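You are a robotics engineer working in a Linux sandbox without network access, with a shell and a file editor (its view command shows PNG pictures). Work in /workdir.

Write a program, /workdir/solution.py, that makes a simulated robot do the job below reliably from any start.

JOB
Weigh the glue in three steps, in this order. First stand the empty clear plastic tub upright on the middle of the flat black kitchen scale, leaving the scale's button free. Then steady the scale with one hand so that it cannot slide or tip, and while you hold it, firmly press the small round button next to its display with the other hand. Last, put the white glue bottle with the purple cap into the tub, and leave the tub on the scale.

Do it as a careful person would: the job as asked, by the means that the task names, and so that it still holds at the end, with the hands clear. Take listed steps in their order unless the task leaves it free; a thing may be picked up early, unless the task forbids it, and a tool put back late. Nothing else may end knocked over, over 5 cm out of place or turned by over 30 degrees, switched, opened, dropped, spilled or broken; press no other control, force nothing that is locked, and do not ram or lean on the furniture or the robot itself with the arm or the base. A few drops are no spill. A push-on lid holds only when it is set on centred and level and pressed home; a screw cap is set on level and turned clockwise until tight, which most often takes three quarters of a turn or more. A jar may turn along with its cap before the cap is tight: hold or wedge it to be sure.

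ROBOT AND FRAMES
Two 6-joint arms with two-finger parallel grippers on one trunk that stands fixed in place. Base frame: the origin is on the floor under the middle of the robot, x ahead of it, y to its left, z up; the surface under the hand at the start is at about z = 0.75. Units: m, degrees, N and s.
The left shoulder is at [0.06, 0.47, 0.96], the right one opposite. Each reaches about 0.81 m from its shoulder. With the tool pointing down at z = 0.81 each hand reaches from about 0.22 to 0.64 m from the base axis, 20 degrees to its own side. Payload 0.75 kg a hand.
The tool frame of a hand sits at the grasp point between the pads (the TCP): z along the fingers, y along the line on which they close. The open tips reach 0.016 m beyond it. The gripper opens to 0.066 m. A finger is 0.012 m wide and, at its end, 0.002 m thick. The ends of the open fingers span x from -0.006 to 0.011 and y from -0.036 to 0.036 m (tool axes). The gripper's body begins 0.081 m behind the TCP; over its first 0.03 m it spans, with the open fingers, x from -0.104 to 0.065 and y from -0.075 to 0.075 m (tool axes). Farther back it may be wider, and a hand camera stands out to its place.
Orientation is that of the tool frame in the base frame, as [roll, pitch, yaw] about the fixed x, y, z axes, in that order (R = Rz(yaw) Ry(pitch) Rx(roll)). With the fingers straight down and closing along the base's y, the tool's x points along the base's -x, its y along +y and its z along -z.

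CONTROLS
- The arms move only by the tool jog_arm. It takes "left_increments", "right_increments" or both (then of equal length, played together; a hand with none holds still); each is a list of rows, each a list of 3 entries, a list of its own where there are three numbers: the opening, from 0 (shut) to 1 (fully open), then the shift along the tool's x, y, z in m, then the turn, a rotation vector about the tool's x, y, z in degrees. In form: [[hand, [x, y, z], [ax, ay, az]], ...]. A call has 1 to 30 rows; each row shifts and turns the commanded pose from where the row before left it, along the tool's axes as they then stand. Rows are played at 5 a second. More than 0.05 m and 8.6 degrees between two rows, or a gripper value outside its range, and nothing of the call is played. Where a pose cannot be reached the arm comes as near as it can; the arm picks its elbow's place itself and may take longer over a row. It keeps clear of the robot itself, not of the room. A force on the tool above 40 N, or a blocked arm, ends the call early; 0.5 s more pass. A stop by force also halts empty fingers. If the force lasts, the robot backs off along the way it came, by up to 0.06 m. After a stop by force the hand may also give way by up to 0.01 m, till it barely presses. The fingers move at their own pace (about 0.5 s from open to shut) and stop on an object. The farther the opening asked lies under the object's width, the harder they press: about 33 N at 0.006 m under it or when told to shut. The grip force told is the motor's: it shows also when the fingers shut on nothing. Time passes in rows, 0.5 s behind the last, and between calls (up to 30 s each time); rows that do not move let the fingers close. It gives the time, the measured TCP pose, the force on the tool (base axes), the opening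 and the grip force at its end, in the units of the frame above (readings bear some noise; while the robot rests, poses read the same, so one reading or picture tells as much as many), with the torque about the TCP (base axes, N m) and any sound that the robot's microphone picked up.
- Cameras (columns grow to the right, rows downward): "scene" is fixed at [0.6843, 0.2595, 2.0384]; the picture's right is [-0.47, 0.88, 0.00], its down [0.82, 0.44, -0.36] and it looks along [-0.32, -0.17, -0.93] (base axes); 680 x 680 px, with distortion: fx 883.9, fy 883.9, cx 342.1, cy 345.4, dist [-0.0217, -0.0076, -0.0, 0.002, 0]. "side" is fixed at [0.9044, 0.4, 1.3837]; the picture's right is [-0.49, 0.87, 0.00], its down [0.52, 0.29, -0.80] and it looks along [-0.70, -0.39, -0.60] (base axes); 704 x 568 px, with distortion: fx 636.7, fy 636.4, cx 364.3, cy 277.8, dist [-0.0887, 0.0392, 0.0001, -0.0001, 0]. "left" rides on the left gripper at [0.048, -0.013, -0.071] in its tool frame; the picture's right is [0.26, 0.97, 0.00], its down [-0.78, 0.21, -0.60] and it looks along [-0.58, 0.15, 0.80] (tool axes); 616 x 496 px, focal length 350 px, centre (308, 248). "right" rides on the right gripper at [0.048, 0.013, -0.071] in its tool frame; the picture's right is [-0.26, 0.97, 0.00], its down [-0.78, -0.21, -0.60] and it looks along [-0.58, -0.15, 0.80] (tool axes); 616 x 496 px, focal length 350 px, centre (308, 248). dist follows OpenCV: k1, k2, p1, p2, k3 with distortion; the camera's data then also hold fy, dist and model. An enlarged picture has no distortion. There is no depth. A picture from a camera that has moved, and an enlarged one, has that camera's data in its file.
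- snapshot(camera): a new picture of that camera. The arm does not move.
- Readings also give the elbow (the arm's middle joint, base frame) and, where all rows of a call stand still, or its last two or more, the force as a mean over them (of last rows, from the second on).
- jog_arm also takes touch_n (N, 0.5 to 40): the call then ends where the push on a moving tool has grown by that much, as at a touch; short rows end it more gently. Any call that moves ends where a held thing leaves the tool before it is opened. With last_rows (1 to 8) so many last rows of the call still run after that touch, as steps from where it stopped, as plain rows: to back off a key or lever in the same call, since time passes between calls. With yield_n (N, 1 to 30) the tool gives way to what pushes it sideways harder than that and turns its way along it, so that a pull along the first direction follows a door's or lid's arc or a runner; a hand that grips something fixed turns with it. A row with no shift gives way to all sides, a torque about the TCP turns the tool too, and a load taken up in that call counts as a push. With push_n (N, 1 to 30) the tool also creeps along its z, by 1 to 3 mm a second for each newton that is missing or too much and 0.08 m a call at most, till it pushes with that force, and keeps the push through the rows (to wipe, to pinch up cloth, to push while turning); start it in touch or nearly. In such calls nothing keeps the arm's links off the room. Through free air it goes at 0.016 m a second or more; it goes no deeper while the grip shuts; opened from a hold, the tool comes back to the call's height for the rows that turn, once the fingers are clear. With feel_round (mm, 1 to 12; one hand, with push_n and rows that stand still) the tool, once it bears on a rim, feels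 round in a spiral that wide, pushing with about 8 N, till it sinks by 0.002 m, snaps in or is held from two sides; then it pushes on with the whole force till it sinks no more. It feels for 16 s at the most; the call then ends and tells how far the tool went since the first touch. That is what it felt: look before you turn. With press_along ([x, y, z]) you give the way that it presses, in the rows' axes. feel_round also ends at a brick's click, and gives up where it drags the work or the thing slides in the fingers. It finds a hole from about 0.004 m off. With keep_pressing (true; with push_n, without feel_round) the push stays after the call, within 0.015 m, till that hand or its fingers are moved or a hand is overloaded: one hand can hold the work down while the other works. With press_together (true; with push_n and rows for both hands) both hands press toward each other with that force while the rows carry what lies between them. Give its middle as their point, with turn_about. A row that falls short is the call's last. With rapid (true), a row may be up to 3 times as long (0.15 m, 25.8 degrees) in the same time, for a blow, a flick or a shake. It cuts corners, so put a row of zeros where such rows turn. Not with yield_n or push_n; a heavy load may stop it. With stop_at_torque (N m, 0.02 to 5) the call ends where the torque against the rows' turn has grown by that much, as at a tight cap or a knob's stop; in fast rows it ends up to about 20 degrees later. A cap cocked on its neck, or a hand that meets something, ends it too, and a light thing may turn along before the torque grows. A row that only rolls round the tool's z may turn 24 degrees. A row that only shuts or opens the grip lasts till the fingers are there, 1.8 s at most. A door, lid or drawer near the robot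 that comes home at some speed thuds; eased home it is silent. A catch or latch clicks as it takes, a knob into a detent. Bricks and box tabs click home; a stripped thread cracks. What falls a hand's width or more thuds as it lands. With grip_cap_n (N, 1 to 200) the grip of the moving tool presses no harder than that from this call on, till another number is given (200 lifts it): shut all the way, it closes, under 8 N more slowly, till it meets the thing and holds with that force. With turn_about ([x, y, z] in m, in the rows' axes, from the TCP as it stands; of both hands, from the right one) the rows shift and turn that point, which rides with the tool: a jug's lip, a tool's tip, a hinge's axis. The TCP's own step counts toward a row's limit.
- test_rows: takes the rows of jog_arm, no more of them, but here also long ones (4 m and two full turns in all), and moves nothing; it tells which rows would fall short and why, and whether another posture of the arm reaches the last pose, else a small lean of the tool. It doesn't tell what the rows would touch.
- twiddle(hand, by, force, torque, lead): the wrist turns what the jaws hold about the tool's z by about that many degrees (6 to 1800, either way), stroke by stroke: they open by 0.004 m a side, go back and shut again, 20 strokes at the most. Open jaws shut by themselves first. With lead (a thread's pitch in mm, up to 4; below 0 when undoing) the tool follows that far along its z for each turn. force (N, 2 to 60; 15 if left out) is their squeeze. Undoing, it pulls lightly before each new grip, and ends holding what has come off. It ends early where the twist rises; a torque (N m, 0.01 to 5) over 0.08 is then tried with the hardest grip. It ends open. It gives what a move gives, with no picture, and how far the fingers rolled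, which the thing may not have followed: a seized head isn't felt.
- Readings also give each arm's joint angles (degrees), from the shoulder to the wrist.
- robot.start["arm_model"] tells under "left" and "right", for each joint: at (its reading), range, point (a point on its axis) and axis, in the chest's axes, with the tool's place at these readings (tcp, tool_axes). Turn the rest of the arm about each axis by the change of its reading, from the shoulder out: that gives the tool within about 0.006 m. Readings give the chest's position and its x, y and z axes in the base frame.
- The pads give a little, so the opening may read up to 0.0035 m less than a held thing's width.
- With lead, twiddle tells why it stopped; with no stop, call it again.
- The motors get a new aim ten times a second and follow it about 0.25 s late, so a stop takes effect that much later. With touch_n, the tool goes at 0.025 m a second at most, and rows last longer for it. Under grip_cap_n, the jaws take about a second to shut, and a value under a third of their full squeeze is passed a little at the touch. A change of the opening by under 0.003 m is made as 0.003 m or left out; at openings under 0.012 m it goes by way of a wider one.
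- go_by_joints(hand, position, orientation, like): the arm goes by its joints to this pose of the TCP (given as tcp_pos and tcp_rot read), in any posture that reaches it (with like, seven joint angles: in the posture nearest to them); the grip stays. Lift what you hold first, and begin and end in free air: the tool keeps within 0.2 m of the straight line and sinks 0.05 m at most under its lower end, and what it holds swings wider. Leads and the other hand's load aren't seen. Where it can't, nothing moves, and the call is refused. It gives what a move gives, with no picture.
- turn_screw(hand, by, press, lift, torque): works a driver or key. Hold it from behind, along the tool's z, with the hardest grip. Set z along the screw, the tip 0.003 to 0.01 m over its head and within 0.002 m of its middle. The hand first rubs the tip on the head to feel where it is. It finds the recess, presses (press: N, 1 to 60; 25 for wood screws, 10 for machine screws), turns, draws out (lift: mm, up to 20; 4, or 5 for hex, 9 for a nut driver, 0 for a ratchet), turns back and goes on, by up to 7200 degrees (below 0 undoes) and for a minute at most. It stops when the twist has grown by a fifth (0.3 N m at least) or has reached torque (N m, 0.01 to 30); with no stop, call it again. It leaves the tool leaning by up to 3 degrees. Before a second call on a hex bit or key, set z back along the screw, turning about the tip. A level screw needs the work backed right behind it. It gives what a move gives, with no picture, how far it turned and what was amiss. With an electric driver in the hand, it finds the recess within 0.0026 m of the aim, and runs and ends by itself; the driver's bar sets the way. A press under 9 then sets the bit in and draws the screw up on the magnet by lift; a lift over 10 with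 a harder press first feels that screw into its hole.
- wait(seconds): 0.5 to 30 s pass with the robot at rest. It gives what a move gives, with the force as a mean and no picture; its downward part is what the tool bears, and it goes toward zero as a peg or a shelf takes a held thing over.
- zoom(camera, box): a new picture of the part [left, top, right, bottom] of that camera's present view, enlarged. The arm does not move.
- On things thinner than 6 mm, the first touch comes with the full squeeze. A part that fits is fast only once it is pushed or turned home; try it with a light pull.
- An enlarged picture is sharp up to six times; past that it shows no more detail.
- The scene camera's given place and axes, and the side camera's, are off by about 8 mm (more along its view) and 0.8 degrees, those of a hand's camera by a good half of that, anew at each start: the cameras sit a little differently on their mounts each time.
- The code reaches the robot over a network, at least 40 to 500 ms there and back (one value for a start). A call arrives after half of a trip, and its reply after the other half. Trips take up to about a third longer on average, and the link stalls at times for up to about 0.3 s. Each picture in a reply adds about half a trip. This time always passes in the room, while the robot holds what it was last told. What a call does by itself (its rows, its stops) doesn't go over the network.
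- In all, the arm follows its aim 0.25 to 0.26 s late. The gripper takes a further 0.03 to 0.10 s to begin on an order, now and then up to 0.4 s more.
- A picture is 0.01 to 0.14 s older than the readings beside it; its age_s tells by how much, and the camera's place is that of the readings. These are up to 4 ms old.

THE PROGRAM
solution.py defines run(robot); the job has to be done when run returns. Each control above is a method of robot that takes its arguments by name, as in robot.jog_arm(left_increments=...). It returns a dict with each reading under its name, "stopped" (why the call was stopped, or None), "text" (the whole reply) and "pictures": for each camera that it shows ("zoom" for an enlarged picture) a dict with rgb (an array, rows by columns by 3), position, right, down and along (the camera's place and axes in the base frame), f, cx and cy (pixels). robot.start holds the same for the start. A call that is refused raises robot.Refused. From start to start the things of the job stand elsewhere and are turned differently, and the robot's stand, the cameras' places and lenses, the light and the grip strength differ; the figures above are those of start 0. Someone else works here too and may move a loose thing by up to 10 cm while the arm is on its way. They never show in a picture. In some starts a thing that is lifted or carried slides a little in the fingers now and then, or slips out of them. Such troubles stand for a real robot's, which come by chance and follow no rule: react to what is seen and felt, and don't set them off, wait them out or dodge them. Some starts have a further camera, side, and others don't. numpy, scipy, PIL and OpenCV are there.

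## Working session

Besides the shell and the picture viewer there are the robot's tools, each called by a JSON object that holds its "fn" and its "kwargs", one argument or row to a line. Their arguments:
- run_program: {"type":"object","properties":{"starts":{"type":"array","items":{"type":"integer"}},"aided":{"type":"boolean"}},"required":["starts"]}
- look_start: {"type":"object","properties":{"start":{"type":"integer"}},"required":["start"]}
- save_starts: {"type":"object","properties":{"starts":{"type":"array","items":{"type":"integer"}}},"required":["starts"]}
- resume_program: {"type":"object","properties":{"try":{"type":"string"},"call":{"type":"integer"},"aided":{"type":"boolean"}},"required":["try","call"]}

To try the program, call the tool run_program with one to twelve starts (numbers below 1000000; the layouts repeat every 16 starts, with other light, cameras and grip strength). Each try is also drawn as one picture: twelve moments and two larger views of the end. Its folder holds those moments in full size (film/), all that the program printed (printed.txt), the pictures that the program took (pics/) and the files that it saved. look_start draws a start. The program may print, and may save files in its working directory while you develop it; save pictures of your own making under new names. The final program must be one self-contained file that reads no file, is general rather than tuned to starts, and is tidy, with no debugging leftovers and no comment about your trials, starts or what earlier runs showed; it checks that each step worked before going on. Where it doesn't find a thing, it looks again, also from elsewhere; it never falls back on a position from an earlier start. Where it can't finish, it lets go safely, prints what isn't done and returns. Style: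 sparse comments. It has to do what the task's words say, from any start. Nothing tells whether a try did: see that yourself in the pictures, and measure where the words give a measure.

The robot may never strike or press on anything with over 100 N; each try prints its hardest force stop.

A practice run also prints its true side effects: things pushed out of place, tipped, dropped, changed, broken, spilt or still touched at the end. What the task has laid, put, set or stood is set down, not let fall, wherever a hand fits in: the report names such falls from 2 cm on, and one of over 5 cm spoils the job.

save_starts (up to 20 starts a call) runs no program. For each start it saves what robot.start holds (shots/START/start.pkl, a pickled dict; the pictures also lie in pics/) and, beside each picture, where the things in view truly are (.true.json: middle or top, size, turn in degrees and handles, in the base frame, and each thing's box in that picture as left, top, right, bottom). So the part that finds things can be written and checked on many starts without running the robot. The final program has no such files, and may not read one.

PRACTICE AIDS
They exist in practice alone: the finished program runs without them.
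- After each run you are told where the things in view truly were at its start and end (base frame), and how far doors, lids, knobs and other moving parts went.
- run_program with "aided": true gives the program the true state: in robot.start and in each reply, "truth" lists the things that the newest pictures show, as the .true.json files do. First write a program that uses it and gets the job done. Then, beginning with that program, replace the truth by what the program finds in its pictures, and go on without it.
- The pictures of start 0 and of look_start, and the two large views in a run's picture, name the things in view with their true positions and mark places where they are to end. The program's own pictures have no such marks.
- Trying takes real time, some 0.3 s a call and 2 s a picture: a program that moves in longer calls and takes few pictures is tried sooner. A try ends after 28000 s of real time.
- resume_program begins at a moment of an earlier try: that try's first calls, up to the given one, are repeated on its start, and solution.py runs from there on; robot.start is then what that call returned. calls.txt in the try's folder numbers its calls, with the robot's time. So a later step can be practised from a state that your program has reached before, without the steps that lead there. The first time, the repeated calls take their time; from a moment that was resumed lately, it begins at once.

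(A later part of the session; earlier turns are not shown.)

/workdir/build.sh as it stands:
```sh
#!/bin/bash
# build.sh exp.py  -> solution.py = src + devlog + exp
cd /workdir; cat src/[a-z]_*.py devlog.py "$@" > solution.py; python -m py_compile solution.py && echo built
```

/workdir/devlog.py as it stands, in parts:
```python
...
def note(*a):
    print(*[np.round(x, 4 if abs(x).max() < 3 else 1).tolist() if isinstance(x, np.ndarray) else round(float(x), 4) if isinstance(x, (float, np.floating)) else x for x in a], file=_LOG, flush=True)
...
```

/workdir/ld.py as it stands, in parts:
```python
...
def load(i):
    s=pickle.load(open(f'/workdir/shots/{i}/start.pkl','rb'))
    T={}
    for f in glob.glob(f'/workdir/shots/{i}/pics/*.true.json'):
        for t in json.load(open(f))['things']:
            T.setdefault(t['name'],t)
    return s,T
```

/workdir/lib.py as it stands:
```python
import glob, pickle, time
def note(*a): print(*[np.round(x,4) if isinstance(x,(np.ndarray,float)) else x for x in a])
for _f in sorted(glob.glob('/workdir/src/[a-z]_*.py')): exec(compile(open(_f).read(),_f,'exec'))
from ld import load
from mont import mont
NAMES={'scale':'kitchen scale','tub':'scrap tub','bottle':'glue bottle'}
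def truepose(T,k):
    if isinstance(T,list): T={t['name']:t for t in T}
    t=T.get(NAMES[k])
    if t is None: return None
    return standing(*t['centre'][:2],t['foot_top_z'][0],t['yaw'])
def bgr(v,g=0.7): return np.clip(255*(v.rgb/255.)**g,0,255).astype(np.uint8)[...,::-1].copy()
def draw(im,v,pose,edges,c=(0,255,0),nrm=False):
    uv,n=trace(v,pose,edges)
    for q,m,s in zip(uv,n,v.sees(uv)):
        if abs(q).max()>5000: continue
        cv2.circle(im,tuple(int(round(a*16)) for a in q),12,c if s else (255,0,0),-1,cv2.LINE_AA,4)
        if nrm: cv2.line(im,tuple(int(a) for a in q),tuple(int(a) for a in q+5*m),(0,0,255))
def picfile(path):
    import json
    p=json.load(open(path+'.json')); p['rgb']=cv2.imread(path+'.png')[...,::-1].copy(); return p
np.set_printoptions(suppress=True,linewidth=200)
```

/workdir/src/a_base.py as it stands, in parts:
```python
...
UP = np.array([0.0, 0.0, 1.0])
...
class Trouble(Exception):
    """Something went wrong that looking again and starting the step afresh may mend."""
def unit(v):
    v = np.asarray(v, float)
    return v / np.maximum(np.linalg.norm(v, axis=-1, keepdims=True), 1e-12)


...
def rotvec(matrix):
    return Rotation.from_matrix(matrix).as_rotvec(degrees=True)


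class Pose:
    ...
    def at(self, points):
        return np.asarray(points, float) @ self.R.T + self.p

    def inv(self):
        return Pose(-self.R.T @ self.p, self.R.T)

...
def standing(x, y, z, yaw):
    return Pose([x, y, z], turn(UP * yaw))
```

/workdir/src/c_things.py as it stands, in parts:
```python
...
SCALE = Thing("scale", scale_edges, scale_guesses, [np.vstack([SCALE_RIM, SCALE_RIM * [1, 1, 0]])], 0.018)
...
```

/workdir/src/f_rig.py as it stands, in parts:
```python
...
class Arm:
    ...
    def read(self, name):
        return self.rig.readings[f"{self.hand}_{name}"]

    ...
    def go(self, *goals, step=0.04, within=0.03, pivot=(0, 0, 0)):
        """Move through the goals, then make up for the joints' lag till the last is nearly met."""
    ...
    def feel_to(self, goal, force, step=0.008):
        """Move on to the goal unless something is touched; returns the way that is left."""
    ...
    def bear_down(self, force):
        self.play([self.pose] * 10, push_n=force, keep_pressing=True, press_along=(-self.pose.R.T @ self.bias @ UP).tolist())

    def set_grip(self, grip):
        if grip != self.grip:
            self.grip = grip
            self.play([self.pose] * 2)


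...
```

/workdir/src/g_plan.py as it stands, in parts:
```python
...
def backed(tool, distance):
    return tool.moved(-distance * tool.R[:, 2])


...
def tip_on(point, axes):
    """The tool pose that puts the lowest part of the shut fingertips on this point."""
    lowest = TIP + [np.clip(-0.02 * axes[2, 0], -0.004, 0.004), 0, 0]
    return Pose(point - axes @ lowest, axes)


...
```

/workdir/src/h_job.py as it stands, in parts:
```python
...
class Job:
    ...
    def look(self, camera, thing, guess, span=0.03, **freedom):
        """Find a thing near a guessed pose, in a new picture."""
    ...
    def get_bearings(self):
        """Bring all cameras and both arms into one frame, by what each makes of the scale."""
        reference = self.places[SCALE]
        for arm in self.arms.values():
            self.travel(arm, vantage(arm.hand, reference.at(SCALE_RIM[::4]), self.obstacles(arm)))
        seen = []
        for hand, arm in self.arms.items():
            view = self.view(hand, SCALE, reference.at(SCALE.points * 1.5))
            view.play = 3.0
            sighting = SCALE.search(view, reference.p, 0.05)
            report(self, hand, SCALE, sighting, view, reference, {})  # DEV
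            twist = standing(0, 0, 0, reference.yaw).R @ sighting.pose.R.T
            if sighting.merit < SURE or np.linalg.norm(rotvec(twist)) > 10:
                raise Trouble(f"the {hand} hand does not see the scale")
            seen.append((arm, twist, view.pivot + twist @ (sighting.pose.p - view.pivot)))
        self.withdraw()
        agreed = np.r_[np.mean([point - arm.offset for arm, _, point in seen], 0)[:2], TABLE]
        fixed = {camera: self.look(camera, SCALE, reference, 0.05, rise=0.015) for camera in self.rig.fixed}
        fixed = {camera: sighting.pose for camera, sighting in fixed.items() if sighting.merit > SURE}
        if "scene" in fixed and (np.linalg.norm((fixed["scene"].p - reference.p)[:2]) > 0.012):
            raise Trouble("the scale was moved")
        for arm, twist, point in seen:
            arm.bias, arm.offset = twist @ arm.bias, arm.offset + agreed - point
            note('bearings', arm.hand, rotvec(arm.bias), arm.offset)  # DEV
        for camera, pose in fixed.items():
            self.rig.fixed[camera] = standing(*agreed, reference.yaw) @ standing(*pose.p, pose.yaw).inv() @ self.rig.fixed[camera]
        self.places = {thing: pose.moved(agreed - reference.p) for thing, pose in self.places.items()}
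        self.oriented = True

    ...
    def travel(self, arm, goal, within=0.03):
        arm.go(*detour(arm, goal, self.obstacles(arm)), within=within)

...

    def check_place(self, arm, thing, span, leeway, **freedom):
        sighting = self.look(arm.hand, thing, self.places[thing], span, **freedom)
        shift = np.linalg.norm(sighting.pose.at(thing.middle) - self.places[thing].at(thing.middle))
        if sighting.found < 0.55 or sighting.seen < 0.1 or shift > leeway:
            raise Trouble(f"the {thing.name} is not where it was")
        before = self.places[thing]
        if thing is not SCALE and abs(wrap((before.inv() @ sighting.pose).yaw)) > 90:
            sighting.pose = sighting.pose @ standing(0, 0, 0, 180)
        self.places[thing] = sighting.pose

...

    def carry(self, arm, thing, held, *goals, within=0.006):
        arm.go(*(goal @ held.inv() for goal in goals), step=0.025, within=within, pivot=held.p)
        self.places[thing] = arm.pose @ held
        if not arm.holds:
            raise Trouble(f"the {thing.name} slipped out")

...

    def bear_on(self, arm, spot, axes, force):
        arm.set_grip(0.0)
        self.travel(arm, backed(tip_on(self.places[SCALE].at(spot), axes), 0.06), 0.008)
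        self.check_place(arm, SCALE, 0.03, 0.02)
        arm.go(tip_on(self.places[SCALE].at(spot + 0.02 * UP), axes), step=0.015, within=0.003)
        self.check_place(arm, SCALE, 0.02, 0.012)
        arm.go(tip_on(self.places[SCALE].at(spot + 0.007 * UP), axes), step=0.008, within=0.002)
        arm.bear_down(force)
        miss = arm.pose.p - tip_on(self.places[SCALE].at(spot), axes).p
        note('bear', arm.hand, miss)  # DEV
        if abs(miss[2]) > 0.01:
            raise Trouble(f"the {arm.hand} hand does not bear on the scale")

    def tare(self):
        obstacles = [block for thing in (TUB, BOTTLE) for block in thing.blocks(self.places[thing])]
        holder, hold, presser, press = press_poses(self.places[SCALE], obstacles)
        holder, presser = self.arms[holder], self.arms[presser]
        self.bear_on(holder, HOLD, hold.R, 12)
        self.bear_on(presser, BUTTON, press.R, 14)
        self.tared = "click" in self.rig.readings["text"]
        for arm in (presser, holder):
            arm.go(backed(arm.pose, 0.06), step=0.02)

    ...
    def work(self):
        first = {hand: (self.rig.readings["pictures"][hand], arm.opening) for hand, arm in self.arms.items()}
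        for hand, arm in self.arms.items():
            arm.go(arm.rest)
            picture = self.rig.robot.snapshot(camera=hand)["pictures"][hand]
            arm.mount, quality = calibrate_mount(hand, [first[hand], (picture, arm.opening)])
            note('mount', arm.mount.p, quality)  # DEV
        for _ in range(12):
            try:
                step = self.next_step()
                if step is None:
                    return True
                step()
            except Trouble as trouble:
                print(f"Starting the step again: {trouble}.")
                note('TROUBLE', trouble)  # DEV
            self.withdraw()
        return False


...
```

```bash
cd /workdir; grep -v '    see' runs/010_start4/trace.txt | cut -c1-170 | head -150
```

```text
  #1  l10 t 2.7 [0.2998, 0.6009, 1.0732] F[-9.3, -6.8, -7.1] o0.066 
        miss [-0.0002, 0.0009, -0.0068] lead [-0.2, -0.2164, 0.35]
  #2 pic1 camera=left
mount [0.0487, -0.0118, -0.0728] 0.9482
  #3  r13 t 6.9 [0.2958, -0.6042, 1.0723] F[-9.2, 5.5, -8.1] o0.066 
        miss [-0.0042, -0.0042, -0.0077] lead [0.2, -0.6564, 0.35]
  #4 pic2 camera=right
mount [0.0446, 0.0127, -0.0729] 0.9691
  #5 pic3 camera=scene
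  #6 pic4 camera=scene box=[128, 267, 382, 503]
  #7 pic5 camera=scene box=[251, 386, 494, 629]
  #8 pic6 camera=scene box=[73, 143, 209, 301]
  #9  l16 t 14.5 [0.4559, 0.1819, 0.9292] F[-15.0, 8.0, -2.9] o0.066 
        miss [-0.0012, 0.0042, -0.0109] lead [-0.2, -0.3087, 0.35]
  #10  r15 t 18.7 [0.4184, -0.0987, 0.8981] F[-12.6, -10.7, -0.1] o0.066 
        miss [0.0023, -0.0027, -0.012] lead [0.2, 0.404, -0.1857]
  #11 pic7 camera=left
  #12 pic8 camera=right
  #13  l4 t 20.9 [0.4609, 0.1969, 0.9777] F[-0.7, -1.0, -9.0] o0.066 
        miss [0.0007, -0.0006, -0.0093] lead [0.0474, 1.1, 0.2083]
  #14  l16 t 25.2 [0.2996, 0.6014, 1.0778] F[-8.9, -7.3, -8.8] o0.066 
        miss [-0.0004, 0.0014, -0.0022] lead [-0.2, -1.0065, 0.35]
  #15  r3 t 26.5 [0.4197, -0.1263, 0.9408] F[5.5, 5.1, -6.5] o0.066 
        miss [0.0031, -0.0007, -0.0102] lead [0.088, 1.1, -0.35]
  #16  r15 t 30.4 [0.2984, -0.5979, 1.075] F[-8.2, 5.5, -8.1] o0.066 
        miss [-0.0016, 0.0021, -0.005] lead [0.2, -1.1, 0.35]
  #17 pic9 camera=scene box=[107, 243, 404, 523]
  #18 pic10 camera=side box=[215, 275, 452, 493]
bearings left [0.3407, 1.8806, 0.8053] [-0.0002, 0.0006, -0.0042]
bearings right [-0.761, 0.2627, 0.5057] [0.0002, -0.0006, -0.0052]
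  #19 pic11 camera=scene
  #20 pic12 camera=scene box=[130, 268, 381, 503]
  #21 pic13 camera=scene box=[252, 386, 493, 628]
  #22 pic14 camera=scene box=[73, 145, 209, 301]
tub on scale [-0.2228, -0.0587, 0.0112] -158.6472
plan 1.076 left [0.0, 0.06, 0.056] [-68.9, 9.9, 7.0] [-90.3, 9.9, 7.0]
  #23  r15 t 37.4 [0.4167, -0.1798, 1.0008] F[-11.5, -8.3, -3.6] o0.066 
        miss [0.0057, -0.0088, -0.0092] lead [0.2, -0.1742, 0.2523]
  #24  l2 t 38.7 [0.3, 0.6029, 1.0791] F[-3.1, -1.4, 0.0] o0.0531 
        miss [-0.0001, 0.0003, -0.0001] lead [-0.1923, -1.0119, 0.35]
  #25  l13 t 42.2 [0.3406, 0.2658, 0.9147] F[-10.0, 7.4, -0.4] o0.0531 
        miss [-0.0064, 0.0037, -0.0052] lead [0.2, -1.0677, 0.35]
  #26 pic15 camera=left box=[169, 0, 616, 378]
  #27  l4 t 44.1 [0.348, 0.2442, 0.8566] F[0.9, -0.8, 6.2] o0.0531 
        miss [0.0002, -0.0042, 0.0017] lead [0.2, -0.9921, -0.35]
  #28 pic16 camera=left box=[205, 0, 616, 373]
  #29  l1 t 45.3 [0.3483, 0.2436, 0.8518] F[1.5, -2.8, 6.1] o0.0531 
        miss [-0.0004, -0.0005, -0.0009] lead [0.2, -1.0111, -0.2371]
  #30  l4 touch_n=10 t 47.9 [0.3548, 0.2445, 0.806] F[-4.9, 3.0, 5.6] o0.0531 
        miss [-0.002, 0.001, -0.0007] lead [0.1742, -1.1, 0.2777]
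  #31 pic17 camera=left
  #32  l1 t 49.1 [0.3553, 0.2508, 0.8093] F[10.2, -7.9, -6.8] o0.0531 
        miss [0.0016, 0.0002, 0.0011] lead [0.0554, 1.0325, -0.35]
  #33  l2 t 50.7 [0.3561, 0.2511, 0.8112] F[10.9, -7.6, -0.4] o0.0033 
        miss [0.0008, 0.0003, 0.0019] lead [-0.1019, 0.6493, -0.1647]
  #34  l2 t 51.8 [0.3535, 0.2518, 0.8508] F[-0.5, 1.0, -11.5] o0.003 
        miss [-0.0018, 0.001, -0.0008] lead [-0.0754, 0.7546, 0.35]
  #35 pic18 camera=left
  #36  l14 t 55.5 [0.4399, 0.0514, 0.8453] F[-14.5, 15.2, -0.1] o0.003 
        miss [-0.0, 0.0018, -0.0067] lead [0.1707, -0.3451, 0.1954]
  #37  l1 t 56.6 [0.4393, 0.049, 0.8461] F[6.8, -6.6, -4.9] o0.003 
        miss [-0.0006, -0.0006, -0.0059] lead [-0.0731, 1.1, -0.35]
  #38  l1 t 57.5 [0.4389, 0.0488, 0.8487] F[17.8, -18.9, -5.6] o0.003 
        miss [-0.001, -0.0008, -0.0033] lead [0.0224, 1.1, -0.35]
  #39 pic19 camera=right box=[147, 3, 434, 282]
  #40  l1 t 58.8 [0.4335, 0.0539, 0.8518] F[15.8, -16.7, -4.8] o0.003 
        miss [-0.0007, -0.0003, 0.0014] lead [-0.1261, 0.8807, -0.2118]
  #41 pic20 camera=right box=[149, 3, 435, 285]
  #42  l1 t 60.1 [0.4405, 0.0572, 0.8457] F[-15.1, 14.8, 0.3] o0.003 
        miss [0.0034, 0.0008, 0.0041] lead [-0.102, -1.1, 0.35]
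  #43  l1 t 61.0 [0.4381, 0.056, 0.8436] F[-8.8, 10.9, 0.6] o0.003 
        miss [0.001, -0.0004, 0.002] lead [-0.2, -1.1, 0.35]
  #44 pic21 camera=right box=[145, 3, 430, 279]
  #45  l1 t 62.4 [0.4357, 0.0568, 0.8385] F[4.2, -2.3, 4.4] o0.003 
        miss [-0.0022, 0.0008, -0.0011] lead [-0.0905, -1.0872, -0.246]
  #46  l6 touch_n=5 t 64.3 [0.4356, 0.054, 0.8275] F[-7.5, 6.4, -1.6] o0.003 STOP in row 6 (left hand): the force on the tool changed by as much as was asked; the command
  #47  l4 touch_n=5 t 65.6 [0.4379, 0.055, 0.8272] F[-0.9, 0.6, -1.2] o0.003 STOP in row 3 (left hand): the force on the tool changed by as much as was asked; the command
set down, height 0.0005
  #48  l2 t 67.1 [0.4367, 0.0565, 0.8268] F[-1.6, 0.7, -0.8] o0.0531 
        miss [-0.0012, 0.0015, -0.0004] lead [-0.1128, -1.1, -0.2395]
  #49  l3 t 68.4 [0.4318, 0.0686, 0.8946] F[12.6, -13.9, -4.1] o0.0531 
        miss [0.0046, -0.0003, 0.0099] lead [-0.1672, 0.2414, -0.35]
  #50  r15 t 72.3 [0.3004, -0.6005, 1.0805] F[-9.1, 5.9, -8.5] o0.066 
        miss [0.0006, -0.0011, -0.0047] lead [0.2, -0.2961, 0.35]
  #51  l3 t 73.7 [0.422, 0.0844, 0.9581] F[-0.7, 0.8, -9.7] o0.0531 
        miss [0.0014, 0.0014, 0.0052] lead [-0.046, 0.2847, 0.35]
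  #52  l15 t 77.6 [0.2972, 0.604, 1.0813] F[-8.9, -5.8, -9.2] o0.0531 
        miss [-0.003, 0.0046, -0.0029] lead [-0.2, -0.8988, 0.35]
  #53  l2 t 78.8 [0.2969, 0.6053, 1.0818] F[-5.5, -5.1, -5.9] o0.066 
        miss [-0.0003, 0.0013, 0.0005] lead [-0.2, -0.5986, -0.0121]
  #54 pic22 camera=scene
  #55 pic23 camera=scene box=[130, 268, 382, 503]
  #56 pic24 camera=scene box=[131, 261, 337, 490]
  #57 pic25 camera=scene box=[73, 144, 209, 301]
tub on scale [-0.0047, 0.0235, 0.0289] -179.9698
press plan 2.1206
  #58  l2 t 83.0 [0.2972, 0.6058, 1.0822] F[-2.4, -1.2, -0.2] o0.0 
        miss [0.0003, 0.0005, 0.0004] lead [-0.2, -0.5667, -0.1184]
  #59  l14 t 86.7 [0.389, 0.1358, 0.837] F[-8.1, 9.8, 3.2] o0.0 
        miss [0.0002, 0.0089, -0.0108] lead [-0.2, -0.116, 0.35]
  #60  l1 t 87.6 [0.3884, 0.1277, 0.84] F[-0.2, 0.4, -8.9] o0.0 
        miss [-0.0004, 0.0008, -0.0078] lead [0.027, 1.1, 0.0044]
  #61 pic26 camera=left
  #62  l3 t 89.3 [0.3947, 0.1088, 0.8088] F[-7.3, 9.2, 4.6] o0.0 
        miss [0.0011, -0.0045, 0.0015] lead [0.103, -0.7959, -0.35]
  #63  l1 t 90.2 [0.3974, 0.1092, 0.8093] F[9.4, -12.0, -5.0] o0.0 
        miss [0.0038, -0.0041, 0.002] lead [-0.0242, 1.1, -0.35]
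  #64  l1 t 91.1 [0.3938, 0.1143, 0.8065] F[12.3, -11.7, -6.2] o0.0 
        miss [0.0002, 0.001, -0.0008] lead [-0.2, 1.0788, -0.094]
  #65 pic27 camera=left
  #66  l2 t 92.6 [0.3928, 0.1127, 0.7951] F[1.8, -1.0, 5.7] o0.0 
        miss [-0.0012, -0.0009, 0.0016] lead [0.1313, -1.1, 0.0383]
  #67  l1 t 93.5 [0.3929, 0.1133, 0.7928] F[-1.7, -0.8, 5.2] o0.0 
        miss [-0.0011, -0.0003, -0.0007] lead [0.2, -1.0991, 0.328]
  #68  l10 push_n=12 t 96.2 [0.3954, 0.1113, 0.787] F[-3.8, 2.5, 14.2] o0.0 
        miss [0.0025, -0.002, -0.0058] lead [0.1144, -0.2158, 0.2545]
bear left [0.0015, -0.0022, 0.0005]
  #69  r2 t 97.7 [0.3008, -0.6032, 1.0814] F[-3.2, 2.8, -1.9] o0.0 
        miss [0.0, 0.0, 0.0] lead [0.2, -0.2961, 0.35]
  #70  r16 t 101.9 [0.391, -0.0525, 0.825] F[-10.2, -9.9, 3.6] o0.0 
        miss [-0.0008, -0.0073, -0.0164] lead [0.2, 0.3134, 0.35]
  #71  r2 t 103.0 [0.3905, -0.0463, 0.8284] F[-1.1, -1.9, -8.4] o0.0 
        miss [-0.0013, -0.0011, -0.013] lead [0.2, 1.1, 0.0542]
  #72  r1 t 103.9 [0.392, -0.0441, 0.8426] F[14.1, 12.0, -5.0] o0.0 
        miss [0.0002, 0.0011, 0.0012] lead [0.1754, 1.0641, -0.35]
  #73 pic28 camera=right
  #74  r4 t 105.7 [0.3976, -0.0135, 0.8104] F[-11.2, -13.0, 4.1] o0.0 
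        miss [-0.0019, -0.0004, 0.0015] lead [0.1126, -1.1, 0.35]
  #75 pic29 camera=right
  #76  r2 t 107.2 [0.4, -0.0127, 0.7944] F[-12.2, -11.0, 4.9] o0.0 
        miss [0.0006, 0.0004, -0.0008] lead [-0.1779, -0.7737, -0.2387]
  #77  r10 push_n=14 t 109.8 [0.4034, -0.0087, 0.7854] F[-12.7, -14.0, 16.9] o0.0 
      | heard: click
        miss [0.0034, 0.004, -0.009] lead [-0.0407, 0.7461, -0.35]
bear right [0.0041, 0.0044, -0.0028]
  #78  r3 t 111.2 [0.4039, -0.0431, 0.8093] F[11.9, 12.6, -7.3] o0.0 
        miss [0.0008, -0.0035, -0.0275] lead [-0.1437, 1.1, -0.35]
  #79  l3 t 112.5 [0.3808, 0.1257, 0.8292] F[11.3, -11.4, -6.0] o0.0 
        miss [-0.004, 0.0036, -0.0157] lead [-0.0994, 1.1, 0.2155]
  #80  l3 t 113.8 [0.3683, 0.1367, 0.8844] F[0.0, 1.0, -8.4] o0.0 
        miss [-0.0027, 0.0011, -0.0032] lead [0.0142, 1.1, 0.35]
  #81  l13 t 117.3 [0.2996, 0.6017, 1.0758] F[-8.3, -5.8, -8.2] o0.0 
        miss [-0.0006, 0.0023, -0.0084] lead [-0.2, -0.2909, 0.35]
  #82  l2 t 118.8 [0.2994, 0.604, 1.0769] F[-6.8, -5.3, -5.1] o0.0657 
        miss [-0.0002, 0.0023, 0.0011] lead [-0.2, -0.0109, -0.1238]
  #83  r4 t 120.3 [0.4033, -0.0706, 0.8629] F[12.1, 12.4, -5.7] o0.0 
        miss [0.0, 0.0034, 0.0002] lead [-0.2, 1.1, -0.35]
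  #84  r18 t 124.9 [0.2985, -0.6026, 1.079] F[-8.3, 6.3, -8.0] o0.0 
        miss [-0.0013, -0.0032, -0.0062] lead [0.2, -0.5187, 0.35]
  #85  r2 t 127.2 [0.2983, -0.6026, 1.0791] F[3.4, -1.7, 3.1] o0.066 
```

```bash
cd /workdir; grep -n 'press plan' runs/010_start2/trace.txt | head -2; awk '/press plan/{c++} c==1' runs/010_start2/trace.txt | cut -c1-170 | head -24; awk '/press plan/{c++} c==2' runs/010_start7/trace.txt | cut -c1-170 | head -20; cat t8.py | head -40
```

```text
117:press plan 6.8822
170:press plan 6.6403
press plan 6.8822
  #57  l2 t 105.3 [0.3003, 0.6024, 1.0705] F[-6.8, -4.5, -5.0] o0.0 
        miss [0.0008, 0.0004, 0.0012] lead [-0.1228, -0.0903, -0.1767]
  #58  l30 t 112.7 [0.2501, 0.0414, 0.8333] F[1.7, -4.1, 5.5] o0.0 
        miss [0.0058, 0.0061, -0.0098] lead [-0.2, 0.3392, -0.35]
  #59  l1 t 113.9 [0.2441, 0.0389, 0.8307] F[6.4, -15.2, -5.1] o0.0 
        miss [-0.0002, 0.0036, -0.0124] lead [-0.2, 1.1, -0.1473]
  #60  l1 t 115.2 [0.2442, 0.0342, 0.8437] F[4.8, -7.0, -6.5] o0.0 
        miss [-0.0001, -0.0011, 0.0006] lead [-0.131, 0.8753, 0.35]
  #61 pic26 camera=left
    see left scale [0.351, 0.014, 0.762] yaw -71 lean 1.3 found 0.90 seen 0.57 err [-3, 10, 3] yaw 1 truetilt 0
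  #62  l3 t 117.5 [0.2491, 0.0448, 0.8071] F[1.8, -4.8, 6.1] o0.0 
        miss [-0.0001, 0.002, 0.001] lead [0.0646, -1.1, -0.0269]
  #63 pic27 camera=left
    see left scale [0.352, 0.013, 0.763] yaw -71 lean 1.9 found 0.98 seen 0.39 err [-2, 9, 4] yaw 1 truetilt 0
  #64  l2 t 119.8 [0.2486, 0.0455, 0.7904] F[-4.4, 14.4, 3.9] o0.0 
        miss [-0.001, 0.0035, -0.0027] lead [-0.0704, -0.8039, 0.35]
  #65  l1 t 121.1 [0.2498, 0.0422, 0.7907] F[-0.8, 0.1, -7.1] o0.0 
        miss [0.0002, 0.0002, -0.0024] lead [0.1871, 1.1, 0.35]
  #66  l1 t 122.3 [0.2503, 0.0406, 0.7932] F[-0.2, 3.9, -8.9] o0.0 
        miss [0.0007, -0.0014, 0.0001] lead [0.0543, 1.1, 0.0525]
  #67  l10 push_n=12 t 125.3 [0.2537, 0.0309, 0.7869] F[-5.8, 15.2, 16.4] o0.0 
        miss [0.0034, -0.0097, -0.0063] lead [0.0482, 1.1, 0.0343]
bear left [0.004, -0.0113, 0.0008]
press plan 5.3349
  #79  l2 t 112.0 [0.2996, 0.5959, 1.0742] F[-8.6, -3.3, -6.1] o0.0 
        miss [0.0002, 0.0007, 0.0007] lead [-0.1736, -0.3255, -0.1077]
  #80  l12 t 115.3 [0.3243, 0.1865, 0.8327] F[-9.0, 6.4, 5.1] o0.0 
        miss [-0.0023, 0.0035, -0.0023] lead [-0.0472, -1.1, 0.35]
  #81 pic33 camera=left
    see left scale [0.395, 0.086, 0.75] yaw -102 lean 2.6 found 0.93 seen 0.68 err [5, 14, -9] yaw 1 truetilt 0
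  #82  l3 t 117.0 [0.3334, 0.1637, 0.7994] F[-8.8, 7.9, 5.7] o0.0 
        miss [0.0031, 0.0005, 0.0001] lead [-0.2, -0.8404, -0.1907]
  #83  l1 t 117.8 [0.3344, 0.1611, 0.7997] F[12.5, -7.0, -8.0] o0.0 
        miss [0.0041, -0.0021, 0.0004] lead [-0.1944, 1.1, -0.35]
  #84  l1 t 118.7 [0.3322, 0.1621, 0.8001] F[10.9, -7.5, -11.1] o0.0 
        miss [0.0019, -0.0011, 0.0008] lead [-0.071, 1.0833, -0.35]
  #85 pic34 camera=left
    see left scale [0.393, 0.086, 0.75] yaw -102 lean 3.2 found 0.92 seen 0.67 err [3, 14, -9] yaw 1 truetilt 0
  #86  l2 t 119.9 [0.3268, 0.1653, 0.7866] F[1.9, -1.5, 5.2] o0.0 
        miss [-0.0023, 0.0012, -0.0007] lead [0.0566, -1.0546, -0.2157]
  #87  l1 t 120.8 [0.3277, 0.1651, 0.786] F[-3.4, 3.5, 2.6] o0.0 
        miss [-0.0014, 0.001, -0.0013] lead [-0.2, -0.6056, 0.35]
  #88  l1 t 121.7 [0.3282, 0.1637, 0.7866] F[-4.5, 3.8, -1.9] o0.0 
exec(open('lib.py').read())
import sys
def replies(run):
    out=[]
    with open(run+'/replies.pkl','rb') as f:
        while True:
            try: out.append(pickle.load(f))
            except EOFError: return out
def jac(model,angles):
    P=Pose(); cols=[]
    for pt,ax,at,a in zip(model['point'],model['axis'],model['at'],angles):
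        if not any(ax): continue
        pt,ax=P.at(pt),P.R@ax
        cols.append((pt,ax)); P=P.turned(ax*(a-at),pt)
    end=P.at(model['tcp'])
    return np.array([np.r_[np.cross(ax,end-pt),ax] for pt,ax in cols]).T,end
def rp(r,h): return Pose(r[h+'_tcp_pos'],Rotation.from_euler('xyz',r[h+'_tcp_rot'],degrees=True).as_matrix())
if __name__=='__main__':
    from plot import scatter
    X=[]
    for run in sys.argv[1:]:
        Rp=replies(run); st=Rp[0][2]; last=st
        for name,kw,r in Rp[1:]:
            if name!='jog_arm': continue
            h='left' if 'left_increments' in kw else 'right'; rows=kw[h+'_increments']
            A,B=rp(last,h),rp(r,h); C=A
            for g,p,w in rows: C=C@Pose(p,turn(w))
            J0,_=jac(st['arm_model'][h],last[h+'_joint angles']); J1,_=jac(st['arm_model'][h],r[h+'_joint angles'])
            t0=J0.T@np.r_[last[h+'_contact_force'],last[h+'_torque']]; t1=J1.T@np.r_[r[h+'_contact_force'],r[h+'_torque']]
            dq=np.delete(np.array(r[h+'_joint angles'])-last[h+'_joint angles'],2)
            de=np.degrees(np.linalg.solve(J1,np.r_[C.p-B.p,np.radians(rotvec(C.R@B.R.T))]))
            small=np.linalg.norm(C.p-A.p)<0.07 and not r['stopped'] and 'push_n' not in kw
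            X.append((dq,de,t0,t1,small,'push_n' in kw)); last=r
    dq,de,t0,t1,sm,pu=[np.array(a) for a in zip(*X)]
    a=[scatter((t1-t0)[sm,j],de[sm,j],'de[deg] vs dtau %.2f'%np.polyfit((t1-t0)[sm,j],de[sm,j],1)[0]) for j in range(6)]
    b=[scatter(np.arcsinh(dq[~pu,j]*2),t1[~pu,j],'tau vs asinh(2dq)') for j in range(6)]
    cv2.imwrite('m0.png',np.vstack([np.hstack(a),np.hstack(b)]))
```

```bash
cd /workdir; python - <<'E'
import re
p='src/h_job.py'; s=open(p).read()
s=s.replace("np.linalg.norm(rotvec(twist)) > 10","np.linalg.norm(rotvec(twist)) > 16")
s=s.replace("""        if "scene" in fixed and (np.linalg.norm((fixed["scene"].p - reference.p)[:2]) > 0.012):
            raise Trouble("the scale was moved")
""","""        ray = unit(reference.p - self.rig.frames["scene"].pose.p)
        if "scene" in fixed and np.linalg.norm(np.cross(fixed["scene"].p - reference.p, ray)) > 0.012:
            raise Trouble("the scale was moved")
""")
a=s.index("    def check_place("); b=s.index("    def carry(")
s=s[:a]+'''    def locate(self, arm, thing, guess, spot, leeway):
        """A thing's pose as this hand sees it; the given spot on it has to be within the leeway of the guess."""
        sighting = self.look(arm.hand, thing, guess, leeway + 0.005)
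        pose = sighting.pose
        if thing is not SCALE and abs((guess.inv() @ pose).yaw) > 90:
            pose = pose @ standing(0, 0, 0, 180)
        if sighting.found < 0.55 or sighting.seen < 0.1 or np.linalg.norm(pose.at(spot) - guess.at(spot)) > leeway:
            raise Trouble(f"the {thing.name} is not where it was")
        return pose

    def pick(self, arm, load, grip):
        thing, place = load.thing, self.places[load.thing]
        arm.set_grip(load.opening)
        self.travel(arm, backed(place @ grip, 0.1), 0.01)
        place = self.locate(arm, thing, place, grip.p, 0.04)
        arm.go(backed(place @ grip, 0.05), step=0.02, within=0.005)
        place = self.locate(arm, thing, place, grip.p, 0.015)
        if arm.feel_to(place @ grip, 10, 0.012) > 0.008:
            raise Trouble(f"something is in the way at the {thing.name}")
        self.places[thing] = place = self.locate(arm, thing, place, grip.p, 0.015)
        arm.go(place @ grip, step=0.01, within=0.004)
        held = arm.pose.inv() @ place
        arm.set_grip(0.0)
        if not arm.holds:
            raise Trouble(f"the fingers missed the {thing.name}")
        return held

'''+s[b:]
a=s.index("    def bear_on("); b=s.index("    def tare(")
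s=s[:a]+'''    def bear_on(self, arm, spot, axes, force):
        scale = self.places[SCALE]
        arm.set_grip(0.0)
        self.travel(arm, backed(tip_on(scale.at(spot), axes), 0.06), 0.008)
        scale = self.locate(arm, SCALE, scale, spot, 0.04)
        arm.go(tip_on(scale.at(spot + 0.022 * UP), axes), step=0.015, within=0.003)
        scale = self.locate(arm, SCALE, scale, spot, 0.012)
        arm.go(tip_on(scale.at(spot + 0.012 * UP), axes), step=0.008, within=0.002)
        arm.go(tip_on(scale.at(spot + 0.005 * UP), axes), step=0.004)
        arm.bear_down(force)
        miss = arm.pose.p - tip_on(scale.at(spot), axes).p
        note('bear', arm.hand, miss)  # DEV
        self.rig.robot.zoom(camera=arm.hand, box=[160, 130, 460, 370])  # DEV
        if abs(miss[2]) > 0.01:
            raise Trouble(f"the {arm.hand} hand does not bear on the scale")

'''+s[b:]
s=s.replace("for _ in range(12):","for _ in range(8):")
open(p,'w').write(s)
E
./build.sh
```

```text
built
```

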